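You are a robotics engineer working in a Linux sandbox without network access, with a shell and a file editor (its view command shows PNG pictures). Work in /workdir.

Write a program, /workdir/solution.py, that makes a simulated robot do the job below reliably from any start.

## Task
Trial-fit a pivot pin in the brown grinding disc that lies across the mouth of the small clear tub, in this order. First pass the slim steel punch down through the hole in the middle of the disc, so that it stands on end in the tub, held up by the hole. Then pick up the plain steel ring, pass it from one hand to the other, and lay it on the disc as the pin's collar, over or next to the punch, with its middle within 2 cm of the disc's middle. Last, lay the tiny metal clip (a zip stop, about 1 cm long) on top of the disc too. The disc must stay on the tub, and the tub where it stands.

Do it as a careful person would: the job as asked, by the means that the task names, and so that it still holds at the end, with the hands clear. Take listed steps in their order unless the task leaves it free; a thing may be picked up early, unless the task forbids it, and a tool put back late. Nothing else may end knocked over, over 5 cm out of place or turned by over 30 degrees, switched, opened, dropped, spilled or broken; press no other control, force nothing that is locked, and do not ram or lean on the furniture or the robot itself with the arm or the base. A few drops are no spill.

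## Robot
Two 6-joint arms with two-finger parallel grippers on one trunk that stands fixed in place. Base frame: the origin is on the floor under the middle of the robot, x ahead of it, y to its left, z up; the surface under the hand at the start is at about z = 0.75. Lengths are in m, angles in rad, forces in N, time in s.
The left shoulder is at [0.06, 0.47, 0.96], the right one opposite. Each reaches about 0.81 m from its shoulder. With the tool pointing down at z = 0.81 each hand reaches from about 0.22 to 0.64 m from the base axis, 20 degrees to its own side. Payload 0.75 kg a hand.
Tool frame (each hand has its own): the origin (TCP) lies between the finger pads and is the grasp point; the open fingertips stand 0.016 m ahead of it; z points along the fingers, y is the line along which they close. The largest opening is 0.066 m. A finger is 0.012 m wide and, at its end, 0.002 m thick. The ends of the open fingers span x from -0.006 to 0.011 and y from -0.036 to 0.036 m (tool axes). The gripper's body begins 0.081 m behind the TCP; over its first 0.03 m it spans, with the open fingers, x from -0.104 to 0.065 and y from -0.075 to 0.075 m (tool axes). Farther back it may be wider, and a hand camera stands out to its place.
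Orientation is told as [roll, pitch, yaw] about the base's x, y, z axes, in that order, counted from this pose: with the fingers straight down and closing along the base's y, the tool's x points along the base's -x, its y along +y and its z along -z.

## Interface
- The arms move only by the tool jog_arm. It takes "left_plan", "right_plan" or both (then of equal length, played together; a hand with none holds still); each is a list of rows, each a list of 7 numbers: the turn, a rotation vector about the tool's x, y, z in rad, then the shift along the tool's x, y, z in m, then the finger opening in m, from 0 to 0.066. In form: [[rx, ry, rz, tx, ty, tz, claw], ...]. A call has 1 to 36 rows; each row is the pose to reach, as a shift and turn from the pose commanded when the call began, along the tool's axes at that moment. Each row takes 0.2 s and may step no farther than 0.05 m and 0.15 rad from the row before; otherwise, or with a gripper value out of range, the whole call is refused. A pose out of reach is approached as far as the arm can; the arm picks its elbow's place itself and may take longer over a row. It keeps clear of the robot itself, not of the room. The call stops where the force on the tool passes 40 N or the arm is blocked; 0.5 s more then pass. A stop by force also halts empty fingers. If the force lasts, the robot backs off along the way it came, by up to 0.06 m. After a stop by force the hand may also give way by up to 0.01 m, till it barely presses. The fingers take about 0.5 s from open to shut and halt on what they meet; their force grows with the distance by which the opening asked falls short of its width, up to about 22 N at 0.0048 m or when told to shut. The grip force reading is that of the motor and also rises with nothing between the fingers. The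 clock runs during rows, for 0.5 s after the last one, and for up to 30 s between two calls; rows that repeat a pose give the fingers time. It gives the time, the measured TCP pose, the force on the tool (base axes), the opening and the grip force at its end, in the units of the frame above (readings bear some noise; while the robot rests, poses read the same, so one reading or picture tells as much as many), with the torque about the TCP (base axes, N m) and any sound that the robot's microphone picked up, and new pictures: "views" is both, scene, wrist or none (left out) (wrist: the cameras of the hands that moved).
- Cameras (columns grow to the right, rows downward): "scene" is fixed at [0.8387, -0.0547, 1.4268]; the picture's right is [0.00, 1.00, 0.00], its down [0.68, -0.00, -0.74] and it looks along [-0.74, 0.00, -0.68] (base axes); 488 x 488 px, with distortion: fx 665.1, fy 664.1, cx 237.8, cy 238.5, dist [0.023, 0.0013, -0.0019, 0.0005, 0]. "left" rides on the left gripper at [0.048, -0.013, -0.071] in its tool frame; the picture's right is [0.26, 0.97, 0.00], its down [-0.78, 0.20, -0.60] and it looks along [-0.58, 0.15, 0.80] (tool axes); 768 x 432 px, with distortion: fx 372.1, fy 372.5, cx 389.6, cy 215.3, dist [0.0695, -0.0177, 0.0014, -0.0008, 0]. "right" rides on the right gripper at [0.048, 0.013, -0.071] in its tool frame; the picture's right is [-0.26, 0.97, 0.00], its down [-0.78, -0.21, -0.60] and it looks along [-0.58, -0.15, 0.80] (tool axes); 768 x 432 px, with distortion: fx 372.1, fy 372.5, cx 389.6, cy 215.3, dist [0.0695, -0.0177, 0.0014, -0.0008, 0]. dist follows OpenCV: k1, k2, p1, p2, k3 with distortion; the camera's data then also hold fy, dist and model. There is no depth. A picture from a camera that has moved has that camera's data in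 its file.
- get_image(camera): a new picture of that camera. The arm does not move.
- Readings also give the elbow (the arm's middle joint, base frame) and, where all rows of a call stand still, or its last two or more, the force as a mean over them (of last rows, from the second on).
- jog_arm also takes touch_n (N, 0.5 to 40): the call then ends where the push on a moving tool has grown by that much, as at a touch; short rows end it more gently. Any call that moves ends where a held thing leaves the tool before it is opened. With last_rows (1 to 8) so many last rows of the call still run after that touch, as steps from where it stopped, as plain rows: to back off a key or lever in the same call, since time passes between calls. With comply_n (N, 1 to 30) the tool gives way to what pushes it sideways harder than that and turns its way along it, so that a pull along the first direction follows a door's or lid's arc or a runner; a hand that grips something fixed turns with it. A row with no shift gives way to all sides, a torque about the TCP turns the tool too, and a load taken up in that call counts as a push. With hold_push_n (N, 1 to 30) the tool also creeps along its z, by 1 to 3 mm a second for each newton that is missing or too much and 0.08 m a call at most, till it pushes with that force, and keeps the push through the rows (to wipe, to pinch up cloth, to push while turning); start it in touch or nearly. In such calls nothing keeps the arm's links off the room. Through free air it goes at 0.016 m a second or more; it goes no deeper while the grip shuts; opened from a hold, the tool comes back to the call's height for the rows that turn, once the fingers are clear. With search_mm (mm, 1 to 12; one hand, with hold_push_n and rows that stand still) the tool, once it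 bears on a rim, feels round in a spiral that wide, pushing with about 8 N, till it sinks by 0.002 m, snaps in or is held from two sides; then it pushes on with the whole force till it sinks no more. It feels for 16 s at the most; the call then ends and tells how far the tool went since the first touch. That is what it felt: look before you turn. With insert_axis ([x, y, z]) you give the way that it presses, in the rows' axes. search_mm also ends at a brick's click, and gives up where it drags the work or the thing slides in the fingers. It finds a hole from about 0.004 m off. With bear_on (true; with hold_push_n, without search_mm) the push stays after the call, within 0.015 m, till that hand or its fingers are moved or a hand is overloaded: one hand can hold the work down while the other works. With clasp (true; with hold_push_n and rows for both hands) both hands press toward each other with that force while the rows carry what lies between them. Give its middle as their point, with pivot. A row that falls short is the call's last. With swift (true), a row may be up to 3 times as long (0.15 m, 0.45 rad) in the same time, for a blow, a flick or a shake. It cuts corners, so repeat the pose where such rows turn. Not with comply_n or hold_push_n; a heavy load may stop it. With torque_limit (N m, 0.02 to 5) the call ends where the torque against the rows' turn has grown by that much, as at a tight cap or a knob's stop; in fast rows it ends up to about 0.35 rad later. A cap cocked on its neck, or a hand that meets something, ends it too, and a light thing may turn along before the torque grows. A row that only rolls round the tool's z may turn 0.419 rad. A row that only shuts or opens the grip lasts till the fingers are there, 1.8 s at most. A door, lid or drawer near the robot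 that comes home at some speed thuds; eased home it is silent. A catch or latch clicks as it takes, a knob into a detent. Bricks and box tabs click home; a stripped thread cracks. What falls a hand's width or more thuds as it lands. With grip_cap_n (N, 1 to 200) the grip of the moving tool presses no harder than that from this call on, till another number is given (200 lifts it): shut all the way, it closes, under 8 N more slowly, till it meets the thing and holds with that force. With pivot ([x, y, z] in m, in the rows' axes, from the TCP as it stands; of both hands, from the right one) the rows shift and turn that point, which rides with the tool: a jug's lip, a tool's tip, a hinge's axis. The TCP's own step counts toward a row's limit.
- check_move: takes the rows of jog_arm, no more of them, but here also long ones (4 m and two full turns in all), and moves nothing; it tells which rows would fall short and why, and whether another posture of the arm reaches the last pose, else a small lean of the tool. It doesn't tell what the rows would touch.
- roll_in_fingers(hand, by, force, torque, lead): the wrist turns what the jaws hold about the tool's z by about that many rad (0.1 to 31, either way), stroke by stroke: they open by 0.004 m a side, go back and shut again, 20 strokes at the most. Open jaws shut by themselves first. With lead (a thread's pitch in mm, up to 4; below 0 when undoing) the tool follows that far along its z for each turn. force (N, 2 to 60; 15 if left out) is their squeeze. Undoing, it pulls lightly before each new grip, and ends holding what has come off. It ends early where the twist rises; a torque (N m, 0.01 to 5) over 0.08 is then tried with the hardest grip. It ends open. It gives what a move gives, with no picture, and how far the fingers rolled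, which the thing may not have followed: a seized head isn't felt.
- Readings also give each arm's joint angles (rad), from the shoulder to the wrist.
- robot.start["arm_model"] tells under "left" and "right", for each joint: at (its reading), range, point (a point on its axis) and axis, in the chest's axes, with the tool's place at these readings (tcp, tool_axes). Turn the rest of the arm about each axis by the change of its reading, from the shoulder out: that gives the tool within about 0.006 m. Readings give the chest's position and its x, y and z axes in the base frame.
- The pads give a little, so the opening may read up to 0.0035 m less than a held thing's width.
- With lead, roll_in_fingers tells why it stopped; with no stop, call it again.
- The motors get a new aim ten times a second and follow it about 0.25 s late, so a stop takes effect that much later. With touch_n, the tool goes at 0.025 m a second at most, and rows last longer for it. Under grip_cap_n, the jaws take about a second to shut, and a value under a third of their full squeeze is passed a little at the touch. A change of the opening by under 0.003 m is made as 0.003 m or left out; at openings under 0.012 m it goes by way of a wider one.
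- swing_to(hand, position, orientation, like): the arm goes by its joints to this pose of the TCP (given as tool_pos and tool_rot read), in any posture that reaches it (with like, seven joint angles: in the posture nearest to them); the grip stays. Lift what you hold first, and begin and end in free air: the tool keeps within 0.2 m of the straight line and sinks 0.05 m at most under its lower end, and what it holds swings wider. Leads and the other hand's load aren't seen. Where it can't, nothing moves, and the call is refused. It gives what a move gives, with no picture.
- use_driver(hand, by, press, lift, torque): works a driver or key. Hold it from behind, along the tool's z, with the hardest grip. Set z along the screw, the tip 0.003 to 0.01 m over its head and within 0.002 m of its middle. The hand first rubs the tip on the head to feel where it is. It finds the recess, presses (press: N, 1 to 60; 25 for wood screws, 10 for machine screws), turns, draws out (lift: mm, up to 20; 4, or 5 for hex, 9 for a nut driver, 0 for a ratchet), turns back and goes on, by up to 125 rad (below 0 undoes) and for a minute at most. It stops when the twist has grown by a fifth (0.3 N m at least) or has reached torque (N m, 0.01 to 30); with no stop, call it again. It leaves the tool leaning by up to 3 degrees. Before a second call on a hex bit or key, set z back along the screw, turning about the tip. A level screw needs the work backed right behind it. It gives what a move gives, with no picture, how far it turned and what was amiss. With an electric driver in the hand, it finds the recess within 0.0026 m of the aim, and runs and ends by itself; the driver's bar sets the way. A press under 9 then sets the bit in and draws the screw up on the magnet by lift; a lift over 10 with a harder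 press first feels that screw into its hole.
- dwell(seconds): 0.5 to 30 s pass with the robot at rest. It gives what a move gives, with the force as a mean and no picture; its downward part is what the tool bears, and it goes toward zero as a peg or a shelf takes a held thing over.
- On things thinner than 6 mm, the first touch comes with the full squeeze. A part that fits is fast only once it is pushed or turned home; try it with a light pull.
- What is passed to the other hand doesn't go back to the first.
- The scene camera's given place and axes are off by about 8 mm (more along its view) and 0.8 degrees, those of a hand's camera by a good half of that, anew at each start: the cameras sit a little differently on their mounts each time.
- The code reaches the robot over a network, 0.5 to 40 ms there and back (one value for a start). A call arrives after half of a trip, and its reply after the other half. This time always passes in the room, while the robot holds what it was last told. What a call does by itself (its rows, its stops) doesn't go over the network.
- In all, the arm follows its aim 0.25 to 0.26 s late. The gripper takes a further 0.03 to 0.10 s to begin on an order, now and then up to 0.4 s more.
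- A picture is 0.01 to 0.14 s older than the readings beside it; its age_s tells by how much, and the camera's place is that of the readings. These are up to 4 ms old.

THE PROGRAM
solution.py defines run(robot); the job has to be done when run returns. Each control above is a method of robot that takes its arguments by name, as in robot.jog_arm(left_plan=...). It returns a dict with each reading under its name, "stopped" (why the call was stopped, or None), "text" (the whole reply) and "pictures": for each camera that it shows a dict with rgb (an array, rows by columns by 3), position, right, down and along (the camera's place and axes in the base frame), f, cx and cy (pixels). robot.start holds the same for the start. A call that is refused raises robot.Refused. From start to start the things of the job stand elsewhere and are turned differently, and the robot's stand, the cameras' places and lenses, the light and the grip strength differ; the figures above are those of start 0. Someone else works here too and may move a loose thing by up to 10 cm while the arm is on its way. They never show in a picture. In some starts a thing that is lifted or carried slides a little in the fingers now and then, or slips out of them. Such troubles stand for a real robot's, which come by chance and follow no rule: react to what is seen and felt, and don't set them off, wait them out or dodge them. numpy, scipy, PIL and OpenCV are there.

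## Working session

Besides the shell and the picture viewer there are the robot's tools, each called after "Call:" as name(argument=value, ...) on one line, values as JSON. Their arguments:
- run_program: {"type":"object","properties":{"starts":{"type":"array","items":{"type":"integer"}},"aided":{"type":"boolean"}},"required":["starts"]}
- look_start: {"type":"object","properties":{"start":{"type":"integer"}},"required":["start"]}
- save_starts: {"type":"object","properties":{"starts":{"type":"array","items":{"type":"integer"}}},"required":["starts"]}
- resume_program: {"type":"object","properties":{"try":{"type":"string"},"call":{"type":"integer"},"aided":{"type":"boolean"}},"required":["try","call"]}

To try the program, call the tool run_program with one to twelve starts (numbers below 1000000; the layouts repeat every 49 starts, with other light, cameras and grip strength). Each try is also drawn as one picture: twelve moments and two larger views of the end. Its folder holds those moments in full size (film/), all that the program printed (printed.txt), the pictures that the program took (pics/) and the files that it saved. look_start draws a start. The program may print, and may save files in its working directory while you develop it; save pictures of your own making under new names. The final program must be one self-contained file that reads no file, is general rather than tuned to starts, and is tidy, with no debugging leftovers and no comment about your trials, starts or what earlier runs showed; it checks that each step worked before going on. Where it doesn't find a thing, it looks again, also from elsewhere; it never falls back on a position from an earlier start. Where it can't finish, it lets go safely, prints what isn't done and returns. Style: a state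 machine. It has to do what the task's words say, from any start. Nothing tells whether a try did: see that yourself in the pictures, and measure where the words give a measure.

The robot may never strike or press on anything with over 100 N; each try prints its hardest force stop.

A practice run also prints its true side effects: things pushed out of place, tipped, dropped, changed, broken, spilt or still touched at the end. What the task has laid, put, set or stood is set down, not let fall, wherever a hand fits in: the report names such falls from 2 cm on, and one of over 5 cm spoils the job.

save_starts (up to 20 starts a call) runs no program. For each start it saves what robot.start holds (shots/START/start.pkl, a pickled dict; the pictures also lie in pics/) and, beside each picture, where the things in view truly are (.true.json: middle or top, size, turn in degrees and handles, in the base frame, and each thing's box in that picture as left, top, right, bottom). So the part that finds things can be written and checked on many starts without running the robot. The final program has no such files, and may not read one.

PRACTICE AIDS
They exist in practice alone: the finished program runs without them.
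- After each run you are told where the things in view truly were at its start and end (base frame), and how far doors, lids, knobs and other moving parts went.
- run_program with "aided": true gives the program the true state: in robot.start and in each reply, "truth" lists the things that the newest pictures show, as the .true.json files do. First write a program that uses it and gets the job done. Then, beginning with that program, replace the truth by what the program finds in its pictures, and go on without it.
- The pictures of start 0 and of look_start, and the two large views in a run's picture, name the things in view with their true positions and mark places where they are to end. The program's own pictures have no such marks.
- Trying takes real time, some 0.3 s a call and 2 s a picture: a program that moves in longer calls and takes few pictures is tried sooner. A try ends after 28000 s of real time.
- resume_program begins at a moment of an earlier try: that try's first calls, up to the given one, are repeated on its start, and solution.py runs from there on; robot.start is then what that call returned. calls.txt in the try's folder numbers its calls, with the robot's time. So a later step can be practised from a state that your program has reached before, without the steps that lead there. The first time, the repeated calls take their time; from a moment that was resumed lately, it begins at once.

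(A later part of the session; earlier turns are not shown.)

```bash
cd /workdir; cat src/10_base.py src/20_view.py
```

```text
import itertools

import cv2
import numpy as np
from scipy import fft
from scipy.spatial.distance import cdist
from scipy.spatial.transform import Rotation

# Sizes of the work (m). Heights are in the base frame.
TABLE = 0.75
DISC_TOP, DISC_RADIUS, DISC_EDGE = TABLE + 0.0516, 0.0419, 0.0021
BUSH_RISE, BUSH_RADIUS, HOLE_RADIUS = 0.0015, 0.0146, 0.0076
TUB_RADIUS = 0.057
PUNCH_LENGTH, PUNCH_RADIUS = 0.064, 0.0035
PUNCH_PROFILE = ([-0.032, -0.029, -0.027, 0.017, 0.032], [0.0041, 0.0041, 0.0035, 0.0035, 0.0017])
PUNCH_PROUD = 0.0165  # how far the standing punch rises above the disc
RING_RADIUS, RING_WIRE = 0.0096, 0.0016
CLIP_LENGTH, CLIP_WIDTH, CLIP_HEIGHT = 0.0112, 0.0044, 0.003
PLATFORM_EDGE = np.array([0.195, 0.835])  # x and z of the front edge of the robot's own stand
BASE_RADIUS = 0.1  # of the foot of each arm
WELL_ON_TABLE = 0.44  # nearer to the robot than this, a thing that falls may go over the table's edge
# Room left for the other things on the table: from this far right of the tub, or this far ahead, so high.
STORES = ((0.26, 0.73, TABLE + 0.08), (0.35, 0.78, TABLE + 0.135))

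WIDE_OPEN = 0.066
FINGER_AHEAD = 0.016
PAD_AHEAD = 0.0014  # the pads touch this much before the visible fingertips do
TOOL_DOWN = np.diag([-1.0, 1.0, -1.0])
X, Y, Z = np.eye(3)


class Setback(Exception):
    """A step did not work out; the state machine decides how to go on."""
    weight = 1  # what it takes of the state machine's patience


class Lost(Setback):
    """A search of the whole table was in vain."""
    weight = 14


# --------------------------------------------------------------------------
# Geometry. Poses are 4 x 4 matrices.

def unit(v):
    return v / np.linalg.norm(v, axis=-1, keepdims=True)


def turn(vector):
    return cv2.Rodrigues(np.asarray(vector, float))[0]


def turn_of(matrix):
    return Rotation.from_matrix(matrix[:3, :3]).as_rotvec()


def pose(position=(0, 0, 0), axes=np.eye(3)):
    result = np.eye(4)
    result[:3, :3], result[:3, 3] = axes, position
    return result


def nudge(twist):
    """The pose that a shift (first three) and a turn (last three) lead to."""
    return pose(twist[:3], turn(twist[3:]))


def inverse(frame):
    return pose(-frame[:3, 3] @ frame[:3, :3], frame[:3, :3].T)


def carry(frame, points):
    return np.asarray(points) @ frame[:3, :3].T + frame[:3, 3]


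def shifted(frame, shift):
    return pose(frame[:3, 3] + shift, frame[:3, :3])


def gap(start, goal):
    """Shift and turn from one pose to another, in base axes."""
    return np.r_[goal[:3, 3] - start[:3, 3], turn_of(goal[:3, :3] @ start[:3, :3].T)]


def axes_along(z, x_hint):
    y = unit(np.cross(z, x_hint))
    return np.column_stack([np.cross(y, unit(z)), y, unit(z)])


def heading(angle):
    angle = np.asarray(angle, float)
    return np.stack([np.cos(angle), np.sin(angle), 0 * angle], -1)


def tool_axes(yaw, lean=0.0, roll=0.0):
    """Fingers down, swung by `lean` toward the heading `yaw`, then rolled about themselves."""
    return turn(yaw * Z) @ turn(-lean * Y) @ TOOL_DOWN @ turn(roll * Z)


def bearing(vector):
    return np.arctan2(vector[1], vector[0])


def apart(a, b):
    """Distance as seen from above."""
    return np.linalg.norm(np.asarray(a)[..., :2] - np.asarray(b)[..., :2], axis=-1)


def cheapest(options, surcharge):
    """Of (cost, choice) pairs, the choice that costs least with its surcharge; None if none will do."""
    least, best = np.inf, None
    for cost, choice in sorted(options, key=lambda option: option[0]):
        if cost >= least:
            break
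        cost += surcharge(choice)
        if cost < least:
            least, best = cost, choice
    return best


def robust_fit(residual, spread, scale=0.6, rounds=5):
    """Least squares with Cauchy weights; `spread` is how far each unknown may be from zero."""
    spread = np.asarray(spread, float)
    x = np.zeros(len(spread))
    for _ in range(rounds):
        r = residual(x * spread)
        jac = np.array([(residual((x + 1e-4 * d) * spread) - r) / 1e-4 for d in np.eye(len(x))])
        weighted = jac / (scale ** 2 + r ** 2)
        x -= np.linalg.solve(weighted @ jac.T + np.eye(len(x)), weighted @ r + x)
    return x * spread


# --------------------------------------------------------------------------
# Arms

class Chain:
    """Seven links joined by six joints, each of which turns about its own z."""

    def __init__(self, links):
        self.links = links

    def frames(self, q):
        result = [self.links[0]]
        for angle, link in zip(q, self.links[1:]):
            c, s = np.cos(angle), np.sin(angle)
            joint = np.array([[c, -s, 0, 0], [s, c, 0, 0], [0, 0, 1, 0], [0, 0, 0, 1]])
            result.append(result[-1] @ joint @ link)
        return np.array(result)

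    def end(self, q):
        return self.frames(q)[-1]

    def solve(self, goal, q, rounds=30):
        """Joint angles near q that reach the goal, or None."""
        weight = np.array([1, 1, 1, 0.3, 0.3, 0.3])
        for _ in range(rounds):
            frames = self.frames(q)
            error = gap(frames[-1], goal) * weight
            if np.linalg.norm(error) < 3e-5:
                return q
            axes, arms = frames[:6, :3, 2], frames[-1, :3, 3] - frames[:6, :3, 3]
            jac = np.c_[np.cross(axes, arms), axes] * weight
            step = np.linalg.solve(jac @ jac.T + 2e-5 * np.eye(6), jac @ error)
            q = q + step * min(1.0, 0.5 / np.abs(step).max())
        return None


def sweep(start, goal, detour):
    """Postures of a smooth move by the joints."""
    span = np.abs(goal - start) * [0.6, 0.6, 0.5, 0.2, 0.2, 0.2]
    parts = np.linspace(0, 1, int((np.linalg.norm(span) + detour) / 0.028) + 4)[1:, None]
    return list(start + (goal - start) * (3 * parts ** 2 - 2 * parts ** 3))


class Arm:
    """One arm. Its poses are true poses of the point midway between the fingertips.

    `motor` is the chain as the robot believes it, `real` the calibrated one. The joints
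    sag and stick, so each command runs ahead of its joint by the slack that it needs.
    """

    JOINTS = [0, 1, 3, 4, 5, 6]
    EASY_POSTURE = np.array([0.7, 0.3, 1.5, 0.0, 1.1, 0.0])
    MASSES = np.array([0.83, 0.49, 0.45, 0.13, 0.75])
    # Joint minus command while the joint goes up and down: at no load, and per N m of load.
    SLACK = np.array([[-2.5, -11.0, -4.6, -2.5, -3.0, -3.5], [2.5, 10.3, 2.3, 2.5, 3.0, 3.5]]) / 1000
    SLACK_PER_LOAD = np.array([[0.0, 2.0, 0.9, 10.0, 5.0, 0.0], [0.0, 4.1, 2.3, 10.0, 5.0, 0.0]]) / 1000

    def __init__(self, robot, readings, name):
        self.robot, self.readings, self.name = robot, readings, name
        self.side = 1 if name == "left" else -1
        model = robot.start["arm_model"][name]
        chest = pose(readings["chest position"], np.array(readings["chest axes"]).T)
        links, previous = [], inverse(chest)
        for j in self.JOINTS:
            axis = np.array(model["axis"][j])
            frame = pose(model["point"][j], axes_along(axis, np.eye(3)[np.abs(axis).argmin()]))
            links.append(inverse(previous) @ frame @ pose(axes=turn(-model["at"][j] * Z)))
            previous = frame
        tool = pose(model["tcp"], Rotation.from_matrix(np.array(model["tool_axes"]).T).as_matrix())
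        self.motor = Chain(links + [inverse(previous) @ tool])
        self.design = links + [self.motor.links[-1] @ pose(FINGER_AHEAD * Z)]
        self.real = Chain(self.design)
        self.limits = np.array(model["range"])[self.JOINTS] + [0.1, -0.1]
        self.limits[2] = 0.9, 2.4  # stretched out, friction reads as a large force; folded, it meets itself
        self.limits[4, 0] = 0.25
        self.shoulder = self.motor.frames(self.EASY_POSTURE)[1, :3, 3]
        self.slack_bias = np.zeros((2, 6))
        self.claw, self.squeeze, self.adrift = WIDE_OPEN, 200, True
        self.held = self.hold = None  # the shape in the fingers, and its frame in the tip's
        self.parked = self.posture(pose([0.32, 0.40 * self.side, 1.03], tool_axes(-0.25 * self.side)))
        self.solved = None, None  # the last pose reading, and the joint angles that go with it
        self.command = self.q
        self.camera = inverse(self.tip) @ View(robot.start["pictures"][name]).pose

    @property
    def q(self):
        """The joint angles, which the pose reading gives more finely than the encoders do."""
        position = self.readings[self.name + "_tool_pos"]
        if position is not self.solved[0]:
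            coarse = np.array(self.readings[self.name + "_joint angles"])[self.JOINTS]
            axes = Rotation.from_euler("xyz", self.readings[self.name + "_tool_rot"]).as_matrix()
            fine = self.motor.solve(pose(position, axes @ TOOL_DOWN), coarse)
            self.solved = position, coarse if fine is None else fine
        return self.solved[1]

    @property
    def tip(self):
        return self.real.end(self.q)

    @property
    def opening(self):
        return self.readings[self.name + "_opening"]

    def outward(self, point):
        """Heading from the shoulder to a point."""
        return bearing(point - self.shoulder)

    def within_limits(self, q, grace=0.0):
        return q is not None and np.all((q >= self.limits[:, 0] - grace) & (q <= self.limits[:, 1] + grace))

    def posture(self, goal):
        """Joint angles with the elbow up and the wrist unflipped that reach the goal, or None."""
        frames = self.real.frames(self.EASY_POSTURE)
        wrist = carry(goal @ inverse(frames[6]), frames[4, :3, 3])
        if np.linalg.norm(wrist - self.shoulder) > 0.585:
            return None
        q = self.EASY_POSTURE.copy()
        q[5] = turn_of(inverse(frames[6]) @ goal) @ frames[6, :3, :3].T @ frames[5, :3, 2]
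        q = self.real.solve(goal, q)
        if q is None:
            return None
        if q[4] < 0:
            q = q * [1, 1, 1, 1, -1, 1] + [0, 0, 0, np.pi, 0, np.pi]
        q = self.real.solve(goal, (q + np.pi) % (2 * np.pi) - np.pi)
        return q if self.within_limits(q) else None

    def strain(self, *tips):
        """How awkward these poses are for the arm; infinite if one is out of reach."""
        total = 0.0
        for tip in tips:
            q = self.posture(tip)
            if q is None:
                return np.inf
            excess = np.maximum([1.2 - q[2], 0.6 - q[4], abs(q[3]) - 1.2, abs(q[5]) - 2.2], 0)
            total += excess ** 2 @ [4, 2, 0.3, 0.5]
        return total

    def slack(self, q):
        frames = self.motor.frames(q)
        points, axes = frames[:6, :3, 3], frames[:6, :3, 2]
        centres = np.vstack([(points[1:5] + points[2:]) / 2, carry(frames[6], [-0.012, 0, -0.085])])
        borne = np.triu(np.ones((6, 5)), -1) * self.MASSES
        levers = borne @ centres - borne.sum(1, keepdims=True) * points
        load = (np.cross(levers, -9.81 * Z) * axes).sum(1)
        return self.SLACK + self.SLACK_PER_LOAD * load + self.slack_bias

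    def anchor(self, q):
        """Swings to a posture, after which the commanded pose is known exactly."""
        goal = self.motor.end(q)
        angles = Rotation.from_matrix(goal[:3, :3] @ TOOL_DOWN).as_euler("xyz")
        self.readings.update(self.robot.swing_to(hand=self.name, position=goal[:3, 3].tolist(),
                                                 orientation=angles.tolist(), like=np.insert(q, 2, 0).tolist()))
        self.command, self.adrift = q, False

    def send(self, rows, command):
        """Plays rows that end at a joint command, and makes sure that the arm has followed."""
        reply = self.robot.jog_arm(**{self.name + "_plan": rows}, grip_cap_n=self.squeeze)
        self.readings.update(reply)
        self.command = command
        if reply["stopped"] or "out of reach" in reply["text"] or np.abs(self.q - command).max() > 0.2:
            self.command, self.adrift = self.q, True
            raise Setback(f"the {self.name} arm was stopped: {reply['stopped'] or 'it fell short'}")

    def play(self, commands):
        """Sends joint commands as rows, in as many calls as that takes."""
        pending = [self.command]
        for q in commands:
            step = gap(self.motor.end(pending[-1]), self.motor.end(q))
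            parts = int(max(np.linalg.norm(step[:3]) / 0.04, np.linalg.norm(step[3:]) / 0.13)) + 1
            pending.extend(np.linspace(pending[-1], q, parts + 1)[1:])
        del pending[0]
        while pending:
            origin, rows = inverse(self.motor.end(self.command)), []
            while pending and len(rows) < 36 and (not rows or np.linalg.norm(rows[-1][:3]) < 2.7):
                command = pending.pop(0)
                step = origin @ self.motor.end(command)
                rows.append([*turn_of(step).tolist(), *step[:3, 3].tolist(), float(self.claw)])
            self.send(rows, command)

    def follow(self, path, free=True):
        """Leads the joints along a path; in free air their slack is learnt on the way."""
        start, previous, commands = self.q, self.q, [self.command]
        direction = np.zeros(6)
        for q in path:
            moving = np.abs(q - previous) > 4e-4
            direction = np.where(moving, np.sign(q - previous), direction)
            slack = self.slack(q)
            ahead = np.where(direction > 0, slack[0], slack[1])
            if len(commands) == 1:
                take_up = previous - ahead - 0.002 * direction
                commands.append(np.where(direction * (take_up - commands[0]) > 0, take_up, commands[0]))
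            commands.append(np.where(moving, q - ahead, commands[-1]))
            previous = np.where(moving, q, previous)
        self.play(commands[1:] + commands[-1:])
        if free:
            surprise = self.q - self.command - ahead
            slid = np.abs(self.q - start) > 0.004
            for row, sign in enumerate((1, -1)):
                self.slack_bias[row] += np.where(slid & (direction == sign), 0.4 * surprise, 0)

    def line(self, goal, pace):
        """Postures along the straight way to the goal, `pace` metres apart."""
        start, q, path = self.tip, self.q, []
        step = gap(start, goal)
        count = int(max(np.linalg.norm(step[:3]), 0.2 * np.linalg.norm(step[3:])) / pace) + 1
        for part in np.linspace(0, 1, count + 1)[1:]:
            q = self.real.solve(pose(start[:3, 3] + part * step[:3],
                                     turn(part * step[3:]) @ start[:3, :3]), q)
            if q is None:
                raise Setback(f"the {self.name} arm cannot reach that far")
            path.append(q)
        return path

    def glide(self, goal, pace=0.01, free=True):
        self.follow(self.line(goal, pace), free)

    def settle(self, goal, pace=0.01, within=0.001):
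        """Glides to the goal and corrects until the fingertips are there."""
        for _ in range(4):
            self.glide(goal, pace)
            if np.linalg.norm(gap(self.tip, goal)[:3]) < within:
                break

    def lower(self, goal, pace):
        """Glides down to the goal and tells how far above it the hand was held up."""
< truncated lines 357-373 >
...widths[1]

    def check_grip(self):
        if not self.fits(self.held):
            raise Setback(f"the {self.held.name} is not well held: the fingers read {self.opening:.4f} m")

    def let_go(self, widen=0.014):
        self.held = None
        self.grip(min(self.opening + widen, WIDE_OPEN))

    def grip(self, width, steps=1):
        """Opens or shuts the fingers, the more slowly the more steps it takes."""
        widths = np.linspace(self.opening, width, steps + 1)[1:].tolist() + [width] * 2
        self.claw = width
        self.send([[0, 0, 0, 0, 0, 0, min(float(w), WIDE_OPEN)] for w in widths], self.command)

    def relax(self):
        """Lets the commands lie in the middle of the slack, so that the hand presses on nothing."""
        self.play([self.q - self.slack(self.q).mean(0)] * 2)

    def gaze(self):
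        """A frame at the camera whose z passes the fingers: between them, or over them if they are shut."""
        return self.camera @ pose(axes=turn((0.34 if self.held else 0.1) * X))

    def facing(self, axes, target, away):
        """The pose, turned as given, from which the camera gazes at the target."""
        return pose(target - axes @ carry(self.gaze(), away * Z), axes)

    def look(self):
        view = View(self.robot.get_image(camera=self.name)["pictures"][self.name], self.tip @ self.camera)
        view.arm, view.q, view.opening = self, self.q, self.opening
        view.mask_fingers(self.tip, self.opening)
        return view


# --------------------------------------------------------------------------
# Pictures

def sample(image, pixels):
    """Bilinear look-up at any array of pixels; NaN outside the picture."""
    flat = np.asarray(pixels, np.float32).reshape(-1, pixels.shape[-2], 2)
    values = cv2.remap(image, flat[..., 0], flat[..., 1], cv2.INTER_LINEAR,
                       borderMode=cv2.BORDER_CONSTANT, borderValue=(np.nan,) * 4)
    return values.reshape(pixels.shape[:-1] + image.shape[2:])


def blur(image, sigma):
    return cv2.GaussianBlur(image, (0, 0), sigma)


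def finger_corners(opening, side):
    """In the tip frame: a finger's outer and two inner end corners, and two edges that run back."""
    mirror = np.array([1, side, 1])
    corners = np.array([[0.00475, 0.00165, 0.0005], [0.0049, 0.0001, 0.0002], [-0.0049, -0.0001, -0.0002]])
    edges = np.array([[0.202, 0.435, -1], [-0.362, 0.101, -1]])
    return (corners + opening / 2 * Y) * mirror, edges * mirror


def features(rgb, span):
    """Three channels: the edge direction as a doubled angle, and the green sheen of steel.

    With a `span` (pixels) the picture is taken to show the table: the sheen is measured against
    that much of it, and edges that get browner as they get darker (joints, stains) are left out.
    """
    grey = rgb.mean(-1)
    green = blur((rgb[..., 1] - rgb[..., 0]) / (grey + 0.1), 0.9)
    shade = np.array(np.gradient(blur(grey, 0.6))) / (blur(grey, 4) + 0.15)
    tint = np.array(np.gradient(green))
    down, across = np.stack([shade, 2.5 * tint], 1)
    power = blur((down ** 2 + across ** 2).sum(0), 0.6)
    edges = blur(np.dstack([(down ** 2 - across ** 2).sum(0), -2 * (across * down).sum(0)]), 0.6)
    edges /= (power + 0.4 * blur(power, 3) + max(3 * np.median(power), 0.015 ** 2))[..., None]
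    if not span:
        return np.dstack([edges, 0 * green])
    table = cv2.medianBlur(np.uint8(np.clip(128 + 600 * green, 0, 255)), span | 1)
    sheen = (green - (table.astype(np.float32) - 128) / 600) / 0.04
    steely = np.clip(1 + blur(sheen, 1.2), 0, 1)
    return np.dstack([edges * steely[..., None], np.clip(sheen, 0, 1)])


class View:
    """A picture, white-balanced on the table, and the camera that took it."""

    def __init__(self, picture, camera=None):
        axes = Rotation.from_matrix(np.array([picture[k] for k in ("right", "down", "along")]).T)
        self.pose = pose(picture["position"], axes.as_matrix()) if camera is None else camera
        self.focus = np.array([picture["f"], picture.get("fy", picture["f"])])
        self.middle = np.array([picture["cx"], picture["cy"]])
        self.distortion = np.array(picture.get("dist", np.zeros(5)), float)
        rgb = picture["rgb"].astype(np.float32)
        level = rgb.mean(-1)
        white = np.median(rgb[level >= np.percentile(level, 65)], axis=0)
        self.rgb = rgb / np.maximum(white, 1).astype(np.float32)
        self.grey = blur(self.rgb.mean(-1), 0.8)
        self.hidden = np.zeros(level.shape, np.float32)  # NaN where something is in the way
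        self.arm = self.q = self.opening = self.field = None

    @property
    def eye(self):
        return self.pose[:3, 3]

    def project(self, points):
        v = (np.asarray(points) - self.eye) @ self.pose[:3, :3]
        flat = v[..., :2] / np.maximum(v[..., 2:], 1e-3)
        x, y = np.clip(flat[..., 0], -1.3, 1.3), np.clip(flat[..., 1], -0.8, 0.8)  # the lens model holds no farther
        k1, k2, p1, p2, k3 = self.distortion
        r = x * x + y * y
        gain = r * (k1 + r * (k2 + r * k3))
        bend = np.stack([x * gain + 2 * p1 * x * y + p2 * (r + 2 * x * x),
                         y * gain + 2 * p2 * x * y + p1 * (r + 2 * y * y)], -1)
        return (flat + bend) * self.focus + self.middle

    def mask(self, points):
        """Hides the convex body that the points span."""
        points = points[(points - self.eye) @ self.pose[:3, 2] > 0.01]
        if len(points):
            mask = np.zeros(self.hidden.shape, np.uint8)
            cv2.fillConvexPoly(mask, cv2.convexHull(np.int32(self.project(points))), 1)
            self.hidden[cv2.dilate(mask, np.ones((7, 7), np.uint8)) > 0] = np.nan

    def mask_fingers(self, tip, opening):
        reach = np.linspace(0, 0.075, 10)[:, None]
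        for side in (-1, 1):
            (outer, near, far), (back_outer, back_far) = finger_corners(opening, side)
            self.mask(carry(tip, np.vstack([outer + reach * back_outer, near, far + reach * back_far])))

    def read(self, place=None):
        """Works out the features, as of a surface if a place on it is given."""
        span = 0 if place is None else round(0.03 * self.focus[0] / np.linalg.norm(place - self.eye))
        self.field = features(self.rgb, span) + self.hidden[..., None]
        return self

    def sees(self, points):
        """The share of the points that show in the picture."""
        return np.isfinite(self.plan(self.hidden, np.atleast_2d(points))).mean(-1)

    def plan(self, image, grid):
        """The image as it lies on a grid of points; NaN where they cannot be seen."""
        hidden = self.hidden if image.ndim == 2 else self.hidden[..., None]
        return sample(image + hidden, self.project(grid))


def level_grid(middle, half, step):
    """Points on a level square; rows run along x, columns along y."""
    span = np.arange(-round(half / step), round(half / step) + 1) * step
    return middle + span[:, None, None] * X + span[None, :, None] * Y


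def edge_normals(view, points, tangents, outwards):
    pixels = view.project(points)
    along = unit(view.project(points + 1e-4 * tangents) - pixels)
    normals = along[:, ::-1] * [1, -1]
    facing = ((view.project(points + 1e-4 * outwards) - pixels) * normals).sum(1)
    return pixels, normals * np.where(facing < 0, -1, 1)[:, None]


def trace_edges(image, pixels, normals, reach, least):
    """The steepest rise along each normal: where it is, and whether it is steep enough."""
    steps = np.arange(-reach, reach + 0.1, 0.5)
    rise = np.gradient(sample(image, pixels[:, None] + steps[:, None] * normals[:, None]), 0.5, axis=1)
    seen = np.isfinite(rise)
    rise = np.where(seen, rise, -1.0)
    rows, best = np.arange(len(rise)), np.clip(rise.argmax(1), 1, len(steps) - 2)
    before, peak, after = (rise[rows, best + k] for k in (-1, 0, 1))
    fine = np.clip(0.5 * (before - after) / np.minimum(before - 2 * peak + after, -1e-9), -1, 1)
    good = (peak > least) & seen[rows, best - 1] & seen[rows, best + 1]
    return pixels + (steps[best] + 0.5 * fine)[:, None] * normals, good


def fit_outline(view, image, frame, outline, reaches, spread, least):
    """Moves a frame until its outline (points, tangents, bright sides) lies on the image's edges.

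    Returns the frame and the share of the outline that is confirmed.
    """
    twist = np.zeros(6)
    for reach in reaches:
        now = frame @ nudge(twist)
        points, tangents, outwards = outline(now)
        pixels, normals = edge_normals(view, carry(now, points), tangents @ now[:3, :3].T,
                                       outwards @ now[:3, :3].T)
        found, good = trace_edges(image, pixels, normals, reach, least)

        def misses(x):
            return ((view.project(carry(frame @ nudge(x), points)) - found) * normals).sum(1)[good]

        twist = robust_fit(misses, spread, scale=max(0.5, reach / 6))
    return frame @ nudge(twist), np.sum(np.abs(misses(twist)) < 1.0) / len(points)


def find_fingers(views):
    """Where the camera sits in the tip frame, from views with the hand wide open, or None.

    The fingers are black and do not move in the picture, so they stay dark in all views.
    """
    view = views[-1]
    image = np.minimum(np.max([v.grey for v in views], axis=0), 0.8)
    parts = []
    for side in (-1, 1):
        (outer, near, far), (back_outer, back_far) = finger_corners(view.opening, side)
        for start, along, outward, span in ((outer, back_outer, X + side * Y, (0.002, 0.022, 14)),
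                                            (near, far - near, Z, (0.15, 0.85, 10)),
                                            (far, back_far, -X, (0.002, 0.03, 14))):
            parts += [(start + s * along, unit(along), outward) for s in np.linspace(*span)]
    outline = tuple(map(np.array, zip(*parts)))
    tip = view.pose @ inverse(view.arm.camera)
    _, normals = edge_normals(view, carry(tip, outline[0]), *(a @ tip[:3, :3].T for a in outline[1:]))
    shifts = np.mgrid[-0.018:0.0181:0.0012, -0.018:0.0181:0.0012, -0.018:0.0181:0.003].reshape(3, -1).T
    pixels, soft = view.project(carry(tip, outline[0] + shifts[:, None])), blur(image, 2)
    contrast = np.nansum(sample(soft, pixels + 3 * normals) - sample(soft, pixels - 3 * normals), axis=1)
    tip, share = fit_outline(view, image, tip @ pose(shifts[contrast.argmax()]), lambda _: outline,
                             (8, 4, 2), [0.01] * 3 + [0.008] * 3, 0.03)
    return inverse(tip) @ view.pose if share > 0.7 else None


def spot_disc(view, middle, half):
    """Roughly where a dark brown disc with a pale middle lies near a point, or None."""
    step = 0.002
    grid = level_grid(np.r_[middle[:2], DISC_TOP], half + 0.055, step)
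    rgb = view.plan(blur(view.rgb, 1.0), grid)
    grey = rgb.mean(-1)
    with np.errstate(invalid="ignore"):
        brown = (grey < 0.6) & (rgb[..., 0] - rgb[..., 2] > 0.1 * (grey + 0.05))
        pale = grey > 0.45
    radius = np.linalg.norm(level_grid(np.zeros(3), 0.054, step), axis=-1)
    face, around = (radius > 0.018) & (radius < 0.039), (radius > 0.045) & (radius < 0.054)

    def share(mask, zone):
        return cv2.filter2D(mask.astype(np.float32), -1, zone / zone.sum(), borderType=cv2.BORDER_CONSTANT)

    score = (share(brown, face) - share(pale & ~brown, face) - share(brown, around)
             - 0.3 * share(brown, radius < 0.012))
    best = np.unravel_index(score.argmax(), score.shape)
    return grid[best] if score[best] > 0.3 else None


def fit_disc(view, middle, tilt):
    """The frame of the disc's top face, fitted to its rim and its bush, and the share confirmed."""
    def outline(frame):
        rim, bush = (heading(np.linspace(0, 2 * np.pi, n, endpoint=False)) for n in (110, 50))
        near = (rim * (carry(inverse(frame), view.eye) - DISC_RADIUS * rim)).sum(1) > 0
        points = np.vstack([DISC_RADIUS * rim - DISC_EDGE * near[:, None] * Z,
                            BUSH_RADIUS * bush + BUSH_RISE * Z])
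        outwards = np.vstack([rim, -bush])
        return points, np.cross(outwards, Z), outwards

    scale = view.focus[0] / np.linalg.norm(middle - view.eye)
    return fit_outline(view, view.grey + view.hidden, pose(middle), outline,
                       (round(0.006 * scale) + 2, 6, 3, 2), [0.02] * 3 + [tilt, tilt, 1e-6], 0.012)


def find_disc(view, near, tilt=0.02):
    """The frame of the disc, at a place or some way from it, or None."""
    fits = [fit_disc(view, middle, tilt) for middle in (near, spot_disc(view, near, 0.13)) if middle is not None]
    frame, share = max(fits, key=lambda fit: fit[1])
    return frame if share > 0.4 else None


# --------------------------------------------------------------------------
# Calibration

# How far each link may be off: shift and turn in the frame of its joint, the last at the tip.
LINK_SPREAD = np.array([[0.003, 0.003, 0.003, 0.008, 0.008, 0.020],
                        [0.001, 0.001, 0.001, 0.003, 0.003, 0.020],
                        [0.001, 0.001, 0.001, 0.003, 0.003, 0.025],
                        [0.001, 0.001, 0.001, 0.003, 0.003, 0.050],
                        [0.001, 0.001, 0.001, 0.003, 0.003, 0.045],
                        [0.001, 0.001, 0.001, 0.003, 0.003, 0.070],
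                        [0.004, 0.004, 0.004, 0.005, 0.005, 0.005]])


def calibrate(arms, sightings, disc):
    """Fits both arms' links, and the disc's place, to sightings of the level disc.

    A sighting is (arm, joint angles, the disc's frame in the camera's). Returns the place.
    """
    size = LINK_SPREAD.size
    spread = np.r_[np.tile(LINK_SPREAD.ravel(), len(arms)), 0.02, 0.02]
    noise = np.array([0.0007, 0.0007, 0.0007, 0.006, 0.006])
    x = np.zeros(len(spread))
    for done in range(9):
        errors = (x * spread)[:-2].reshape(len(arms), 7, 6)
        for arm, twists in zip(arms, errors):
            arm.real = Chain([link @ nudge(twist) for link, twist in zip(arm.design, twists)])
        place = disc + np.r_[(x * spread)[-2:], 0]
        normal, slope = np.eye(len(x)), x.copy()
        for arm, q, seen in sightings:
            frames = arm.real.frames(q)
            found = frames[-1] @ arm.camera @ seen
            r = np.r_[found[:3, 3] - place, found[:2, 2]] / noise
            axes = frames[:, :3, :3].transpose(0, 2, 1)
            by_link = np.zeros((7, 6, 5))
            by_link[:, :3, :3] = axes
            by_link[:, 3:, :3] = np.cross(axes, (found[:3, 3] - frames[:, :3, 3])[:, None])
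            by_link[:, 3:, 3:] = np.cross(axes, found[:3, 2])[..., :2]
            jac = np.zeros((len(x), 5))
            jac[arms.index(arm) * size:][:size] = by_link.reshape(size, 5)
            jac[-2:, :2] = -np.eye(2)
            jac *= spread[:, None] / noise
            weight = 1 if done < 3 else 1 / (1 + r @ r / 15)
            normal += weight * jac @ jac.T
            slope += weight * jac @ r
        x -= np.linalg.solve(normal, slope)
    return place
```

```bash
cd /workdir; sed -n 350,378p src/10_base.py; cat src/25_shapes.py src/30_room.py
```

```text
        for _ in range(4):
            self.glide(goal, pace)
            if np.linalg.norm(gap(self.tip, goal)[:3]) < within:
                break

    def lower(self, goal, pace):
        """Glides down to the goal and tells how far above it the hand was held up."""
        self.glide(goal, pace, free=False)
        return self.tip[2, 3] - goal[2, 3]

    def front(self):
        """Points on the fingers and on what they hold, in the tip frame."""
        load = [carry(self.hold, self.held.body)] if self.held else []
        return np.vstack([finger_points(self.opening)] + load)

    def hull(self):
        """Points on the hand and along the forearm."""
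        frames = self.real.frames(self.q)
        forearm = np.linspace(frames[2, :3, 3], frames[4, :3, 3], 18)
        return np.vstack([carry(frames[6], np.vstack([HAND_BODY, finger_points(self.opening)])), forearm])

    def fits(self, shape):
        """Whether the shut fingers stand as far apart as a good grip on the thing leaves them."""
        return shape.widths[0] < self.opening < shape.widths[1]

    def check_grip(self):
        if not self.fits(self.held):
            raise Setback(f"the {self.held.name} is not well held: the fingers read {self.opening:.4f} m")



# --------------------------------------------------------------------------
# Finding the steel things. They mirror the room, so their brightness tells nothing.

class Shape:
    """Marks on and around a thing, in its own frame, that are matched against a picture's features.

    A mark lies beside a point of a stroke, by its offset as seen from the camera. It weighs, for
    or against the thing, an edge that runs along the stroke and the sheen of steel.
    `height` is that of its middle where it lies, `yaws` are the turns that make it look different,
    and `widths` are the least and most that the fingers read when they hold it well.
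    """

    def __init__(self, name, strokes, height=0.0, yaws=(0,), widths=None, squeeze=200):
        self.name, self.height, self.yaws, self.widths, self.squeeze = name, height, yaws, widths, squeeze
        self.body = np.vstack([points for points, _, _, by_edge, _ in strokes if by_edge > 0])
        marks = np.vstack([np.column_stack([points, np.broadcast_to(tangents, points.shape),
                                            np.broadcast_to(offset, len(points)),
                                            np.tile(weights, (len(points), 1)) / len(points) / len(offsets)])
                           for points, tangents, offsets, *weights in strokes for offset in offsets])
        self.points, self.tangents, self.offsets, self.by_edge, self.by_sheen = (
            marks[:, :3], marks[:, 3:6], marks[:, 6], marks[:, 7], marks[:, 8])

    def marks(self, frames, eye):
        axes = frames[:, :3, :3].transpose(0, 2, 1)
        points, tangents = self.points @ axes + frames[:, None, :3, 3], self.tangents @ axes
        return points + self.offsets[:, None] * unit(np.cross(tangents, points - eye)), tangents

    def scores(self, view, frames):
        """How well each of the frames explains the picture: about 1 at best, 0 by chance."""
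        points, tangents = self.marks(frames, view.eye)
        pixels = view.project(points)
        u, v = unit(view.project(points + 1e-4 * tangents) - pixels).transpose(2, 0, 1)
        seen = np.nan_to_num(sample(view.field, pixels))
        match = seen[..., 0] * (u * u - v * v) + seen[..., 1] * 2 * u * v
        match = np.where(self.by_edge < 0, np.maximum(match, 0), match)
        return match @ self.by_edge + seen[..., 2] @ self.by_sheen

    def refine(self, views, frame, spread, count, trust=0.0):
        """The best frame within `spread` (shifts and turns in its own axes) and its score.

        `trust` is the score that it costs to go to the end of the spread.
        """
        chance, best = np.random.default_rng(0), np.zeros((1, 6))
        for shrink, keep in ((1, 24), (0.4, 12), (0.2, 6), (0.1, 3), (0.04, 1)):
            strides = chance.uniform(-shrink, shrink, (count, 6)) * chance.uniform(0.4, 1, (count, 1))
            parts = best[np.arange(count) % len(best)] + strides
            parts[:len(best)] = best
            parts = np.clip(parts, -1.2, 1.2) * (np.array(spread) > 0)
            twists, moves = parts * spread, np.tile(np.eye(4), (count, 1, 1))
            moves[:, :3, 3], moves[:, :3, :3] = twists[:, :3], Rotation.from_rotvec(twists[:, 3:]).as_matrix()
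            scores = np.mean([self.scores(view, frame @ moves) for view in views], axis=0)
            order = np.argsort(trust * (parts ** 2).sum(1) - scores)
            best, count = parts[order[:keep]], max(count // 2, 100)
        return frame @ moves[order[0]], scores[order[0]]

    def candidates(self, view, middle, half, count):
        """The likeliest frames of the thing lying level near a point, best first, with scores."""
        step = 0.0008
        grid = level_grid(middle + self.height * Z, half + 0.04, step)
        rgb = view.plan(view.rgb, grid)
        unseen = np.isnan(rgb[..., :1])
        plan = blur(features(np.where(unseen, np.float32(1), rgb), 40), 0.7)
        plan *= 1 - cv2.dilate(np.uint8(unseen), np.ones((5, 5), np.uint8))[..., None]
        size = (fft.next_fast_len(len(plan)),) * 2
        spectrum, best, turns = fft.rfft2(plan.transpose(2, 0, 1), size), -np.ones(plan.shape[:2]), 0
        for yaw in self.yaws:
            (points,), (tangents,) = self.marks(pose(axes=turn(yaw * Z))[None], Z)
            v, u, _ = tangents.T
            kernel = np.zeros(size + (3,), np.float32)
            np.add.at(kernel, tuple(np.round(points[:, :2] / step).astype(int).T),
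                      np.c_[self.by_edge * (u * u - v * v), self.by_edge * 2 * u * v, self.by_sheen])
            score = fft.irfft2((spectrum * fft.rfft2(kernel.transpose(2, 0, 1)).conj()).sum(0), size)
            score = score[:len(plan), :len(plan)]
            turns, best = np.where(score > best, yaw, turns), np.maximum(score, best)
        found = []
        view.read(middle)
        for _ in range(count):
            peak = np.unravel_index(best.argmax(), best.shape)
            best[np.linalg.norm(grid - grid[peak], axis=-1) < 0.012] = -1
            found.append(max((self.refine([view], pose(grid[peak], turn((turns[peak] + flip) * Z)),
                                          [0.004, 0.002, 0, 0, 0, 0.12], 300)
                              for flip in (0, np.pi)), key=lambda fit: fit[1]))
        return sorted(found, key=lambda fit: -fit[1])


def punch_shape():
    """Its x runs from the head to the tip."""
    half, clear = PUNCH_LENGTH / 2, 0.002
    along = np.linspace(-half + 0.001, half - 0.001, 32)
    axis, radius = along[:, None] * X, np.interp(along, *PUNCH_PROFILE)
    ends = np.array([-half * X, half * X])
    beyond = np.vstack([ends * stretch for stretch in (1.07, 1.15, 1.25, 1.4)])
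    strokes = [
        (axis, X, [radius, -radius], 0.8, 0),
        (axis, X, [0.65 * radius, -0.65 * radius], 0, 0.5),
        (axis, X, [radius + clear, -radius - clear], -0.4, -0.4),
        (beyond, X, [-0.003, -0.001, 0.001, 0.003], -0.3, -0.3),
        (axis[-4:], X, [0.0033, -0.0033], -0.08, -0.08),
        (axis[:4], X, [0.0033, -0.0033], 0.04, 0.08),
        (ends, Y, [0], 0.08, 0)]
    return Shape("punch", strokes, PUNCH_RADIUS, np.radians(np.arange(0, 180, 6)), (0.005, 0.0095))


def head_shape():
    """What shows of the punch above the disc. Its x runs down from the flat top."""
    along = np.linspace(0.001, 0.012, 12)
    axis, radius = along[:, None] * X, np.interp(along - PUNCH_LENGTH / 2, *PUNCH_PROFILE)
    outward = heading(np.linspace(0, 2 * np.pi, 20, endpoint=False))[:, ::-1]
    strokes = [
        (axis, X, [radius, -radius], 0.6, 0),
        (radius[0] * outward, np.cross(X, outward), [0], 0.4, 0),
        (axis, X, [radius + 0.002, -radius - 0.002], -0.3, 0)]
    return Shape("head of the punch", strokes)


def ring_shape():
    """Its z is its axis."""
    outward = heading(np.linspace(0, 2 * np.pi, 36, endpoint=False))
    wire, along = RING_RADIUS * outward, np.cross(Z, outward)
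    strokes = [
        (wire, along, [RING_WIRE, -RING_WIRE], 1.0, 0),
        (wire, along, [0.001, -0.001], 0, 0.5),
        (wire, along, [RING_WIRE + 0.002, -RING_WIRE - 0.002], -0.4, -0.5)]
    return Shape("ring", strokes, RING_WIRE, widths=(0.0185, 0.025), squeeze=8)


def clip_shape():
    """Its x runs along it; what shows is its flat top."""
    strokes, top = [], CLIP_HEIGHT / 2 * Z
    for along, across, length, width, weight in ((X, Y, CLIP_LENGTH, CLIP_WIDTH, 0.3),
                                                 (Y, X, CLIP_WIDTH, CLIP_LENGTH, 0.2)):
        line = np.linspace(-0.42, 0.42, 7)[:, None] * length * along + top
        for out in (across, -across):
            edge = line + width / 2 * out
            beyond = edge[[0, 0, -1, -1]] + np.array([[-0.005], [-0.003], [0.003], [0.005]]) * along
            strokes += [(edge, along, [0], weight, 0),
                        (edge - 0.001 * out, along, [0], 0, 0.5 * weight),
                        (edge + 0.0035 * out, along, [0], -0.4 * weight, -0.4 * weight),
                        (beyond, along, [0], -0.6 * weight, -0.4 * weight)]
    return Shape("clip", strokes, CLIP_HEIGHT / 2, np.radians(np.arange(0, 180, 15)), (0.0012, 0.014))


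PUNCH, HEAD, RING, CLIP = punch_shape(), head_shape(), ring_shape(), clip_shape()


# --------------------------------------------------------------------------
# Keeping clear

def box_points(low, high, step):
    spans = [np.linspace(a, b, int(np.ceil((b - a) / step)) + 1) for a, b in zip(low, high)]
    points = np.stack(np.meshgrid(*spans), -1).reshape(-1, 3)
    return points[((points == low) | (points == high)).any(1)]


HAND_BODY = np.vstack([box_points([-0.045, -0.075, -0.130], [0.065, 0.075, -0.097], 0.02),
                       box_points([-0.104, -0.040, -0.150], [-0.045, 0.040, -0.097], 0.02),
                       box_points([0.030, -0.030, -0.097], [0.065, 0.030, -0.078], 0.02),
                       box_points([-0.040, -0.040, -0.260], [0.040, 0.040, -0.130], 0.04)])


def finger_points(opening):
    """Points along the edges of both fingers, in the tip frame."""
    back = np.linspace(0, 0.09, 16)[:, None, None]
    ends = np.array([[0.005, 0.0, 0], [0.005, 0.002, 0], [-0.005, 0.0, 0], [-0.005, 0.002, 0]])
    slopes = np.array([[0.2, 0.1, -1], [0.2, 0.435, -1], [-0.36, 0.1, -1], [-0.36, 0.435, -1]])
    one = (ends + back * slopes).reshape(-1, 3) + opening / 2 * Y
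    return np.vstack([one, one * [1, -1, 1]])


class Room:
    """What a hand must not run into: the table, the robot's own platform, the tub, the other hand."""

    def __init__(self, arms):
        self.arms = arms
        self.disc = self.home = np.array([0.45, 0.0, DISC_TOP])  # where it is, and where it was first seen
        self.top = DISC_TOP + BUSH_RISE  # of what stands in the middle of the disc
        self.chance = np.random.default_rng(0)

    def other(self, arm):
        return self.arms[1 - self.arms.index(arm)]

    def nearest(self, point):
        return min(self.arms, key=lambda arm: apart(arm.shoulder, point))

    def from_middle(self, points):
        return np.hypot(np.maximum(apart(points, self.disc) - BUSH_RADIUS, 0),
                        np.maximum(points[:, 2] - self.top, 0))

    def distance(self, points):
        """From each point to the nearest fixed thing other than the table."""
        platform = np.hypot(*np.maximum(points[:, [0, 2]] - PLATFORM_EDGE, 0).T)
        tub = np.hypot(np.maximum(apart(points, self.disc) - TUB_RADIUS, 0), np.maximum(points[:, 2] - DISC_TOP, 0))
        bases = [apart(points, arm.shoulder) - BASE_RADIUS for arm in self.arms]
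        return np.min([platform, tub, self.from_middle(points), *bases], axis=0)

    def from_store(self, points):
        x, y, z = points.T
        return min(np.maximum(np.minimum(y - self.home[1] + right, ahead - x), z - top).min()
                   for right, ahead, top in STORES)

    def crowding(self, tip, opening=None):
        """How tight it is for a hand at work; the fingers count only if their opening is given."""
        body, fingers = carry(tip, HAND_BODY), np.inf
        if opening is not None:
            measure = self.from_middle if tip[2, 3] > DISC_TOP - 0.01 else self.distance
            fingers = measure(carry(tip, finger_points(opening))).min()
        free = min(self.distance(body).min(), body[:, 2].min() - TABLE)
        if fingers < 0.001 or free < 0.01:
            return np.inf
        return max(1 - fingers / 0.01, 0) + max(1 - free / 0.03, 0) + 30 * max(-self.from_store(body), 0)

    def leeway(self, arm, tip):
        """How far a hand in transit, with what it holds, is from everything, wherever the tub may be."""
        points = carry(tip, np.vstack([HAND_BODY, arm.front()]))
        between = cdist(points[::2], self.other(arm).hull()[::2]).min() - 0.015
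        return min(self.distance(points).min(), between,
                   points[:, 2].min() - self.top + 0.03, self.from_store(points) + 0.03)

    def arch(self, arm, start, goal, bulge, margin):
        """Postures from one to another along a way that bulges so, or None if it leaves too little leeway."""
        ends = [min(margin, self.leeway(arm, arm.real.end(q)) - 0.004) for q in (start, goal)]
        knots, path = sweep(start, goal, 2 * np.linalg.norm(bulge)), []
        for part, q in zip(np.linspace(0, 1, len(knots) + 1)[1:], knots):
            tip = shifted(arm.real.end(q), bulge * np.sin(np.pi / 2 * min(1, 4 * part, 4 - 4 * part)))
            q = arm.real.solve(tip, q)
            if not arm.within_limits(q, 0.1) or self.leeway(arm, tip) < np.interp(part, (0.3, 0.7), ends):
                return None
            path.append(q)
        return path

    def route(self, arm, goal, margin):
        """Postures that lead to the goal: straight, arching up or aside, or by way of the parking place."""
        bulges = [rise * Z for rise in (0, 0.015, 0.03, 0.05, 0.08)]
        bulges += [size * unit(0.7 * Z + 0.7 * arm.side * Y + self.chance.uniform(-1, 1, 3))
                   for size in np.linspace(0.03, 0.2, 60)]
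        for knots in ([arm.q, goal], [arm.q, arm.parked, goal]):
            legs = [next(filter(None, (self.arch(arm, a, b, bulge, margin) for bulge in bulges)), None)
                    for a, b in zip(knots, knots[1:])]
            if all(legs):
                return sum(legs, [])
        raise Setback(f"there is no clear way for the {arm.name} arm")

    def travel(self, arm, goal, margin=0.025):
        """Takes the hand to a pose; the other one makes way unless it holds something."""
        q = arm.posture(goal)
        if q is None:
            raise Setback(f"the {arm.name} arm cannot reach that far")
        if not self.other(arm).held:
            self.park(self.other(arm))
        arm.follow(self.route(arm, q, margin))

    def park(self, arm):
        if np.abs(arm.q - arm.parked).max() > 0.05:
            arm.follow(self.route(arm, arm.parked, 0.025))

    def withdraw(self, arm):
        """Takes the hand away from the other one and up into free air."""
        if np.linalg.norm(gap(arm.tip, self.other(arm).tip)[:3]) < 0.05:
            arm.glide(arm.tip @ pose(-0.05 * Z), 0.006, free=False)
        lacking = self.top + 0.02 - carry(arm.tip, arm.front())[:, 2].min()
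        if lacking > 0:
            arm.glide(shifted(arm.tip, lacking * Z), 0.006, free=False)
        if arm.adrift:
            arm.anchor(arm.q)
        if not arm.held and arm.claw < WIDE_OPEN:
            arm.grip(WIDE_OPEN)

    def vantage(self, arm, target, away, slope, earlier=()):
        """A pose whose camera looks down on the target at about that slope, unlike the earlier views."""
        other, aim = self.other(arm), inverse(arm.gaze())
        in_the_way, closing = target - other.hull(), other.tip[:3, 1]
        options = []
        for azimuth, steeper in itertools.product(np.arange(0, 2 * np.pi, np.pi / 10), (0, 0.15, 0.3, -0.15)):
            sight = heading(azimuth) * np.cos(slope + steeper) - Z * np.sin(slope + steeper)
            beside = np.linalg.norm(np.cross(in_the_way[in_the_way @ sight > 0.005], sight), axis=1)
            cost = (3 * abs(steeper) + 3 * max(1 - beside.min(initial=1) / 0.015, 0)
                    + sum(12 * max(sight @ unit(target - view.eye) - 0.75, 0) for view in earlier))
            if other.held is RING:  # it shows only through the gap between the fingers
                cost += 8 * abs(abs(sight @ closing) - 0.35)
            for roll, farther in itertools.product(np.arange(0, 2 * np.pi, np.pi / 5), (0, 0.035, 0.07, 0.11)):
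                axes = axes_along(sight, heading(azimuth + np.pi / 2)) @ turn(roll * Z)
                tip = pose(target - (away + farther) * sight, axes) @ aim
                way = np.linalg.norm(gap(arm.tip, tip) * [1, 1, 1, 0.2, 0.2, 0.2])
                options.append((cost + 15 * farther + way + self.chance.uniform(0, 0.3), tip))

        def surcharge(tip):
            strain = arm.strain(tip)
            clear = strain < 3 and min(self.leeway(arm, shifted(tip, up * Z)) for up in (0, 0.04)) > 0.022
            return strain if clear else np.inf

        tip = cheapest(options, surcharge)
        if tip is None:
            raise Setback(f"the {arm.name} hand finds no place to look from")
        return tip
```

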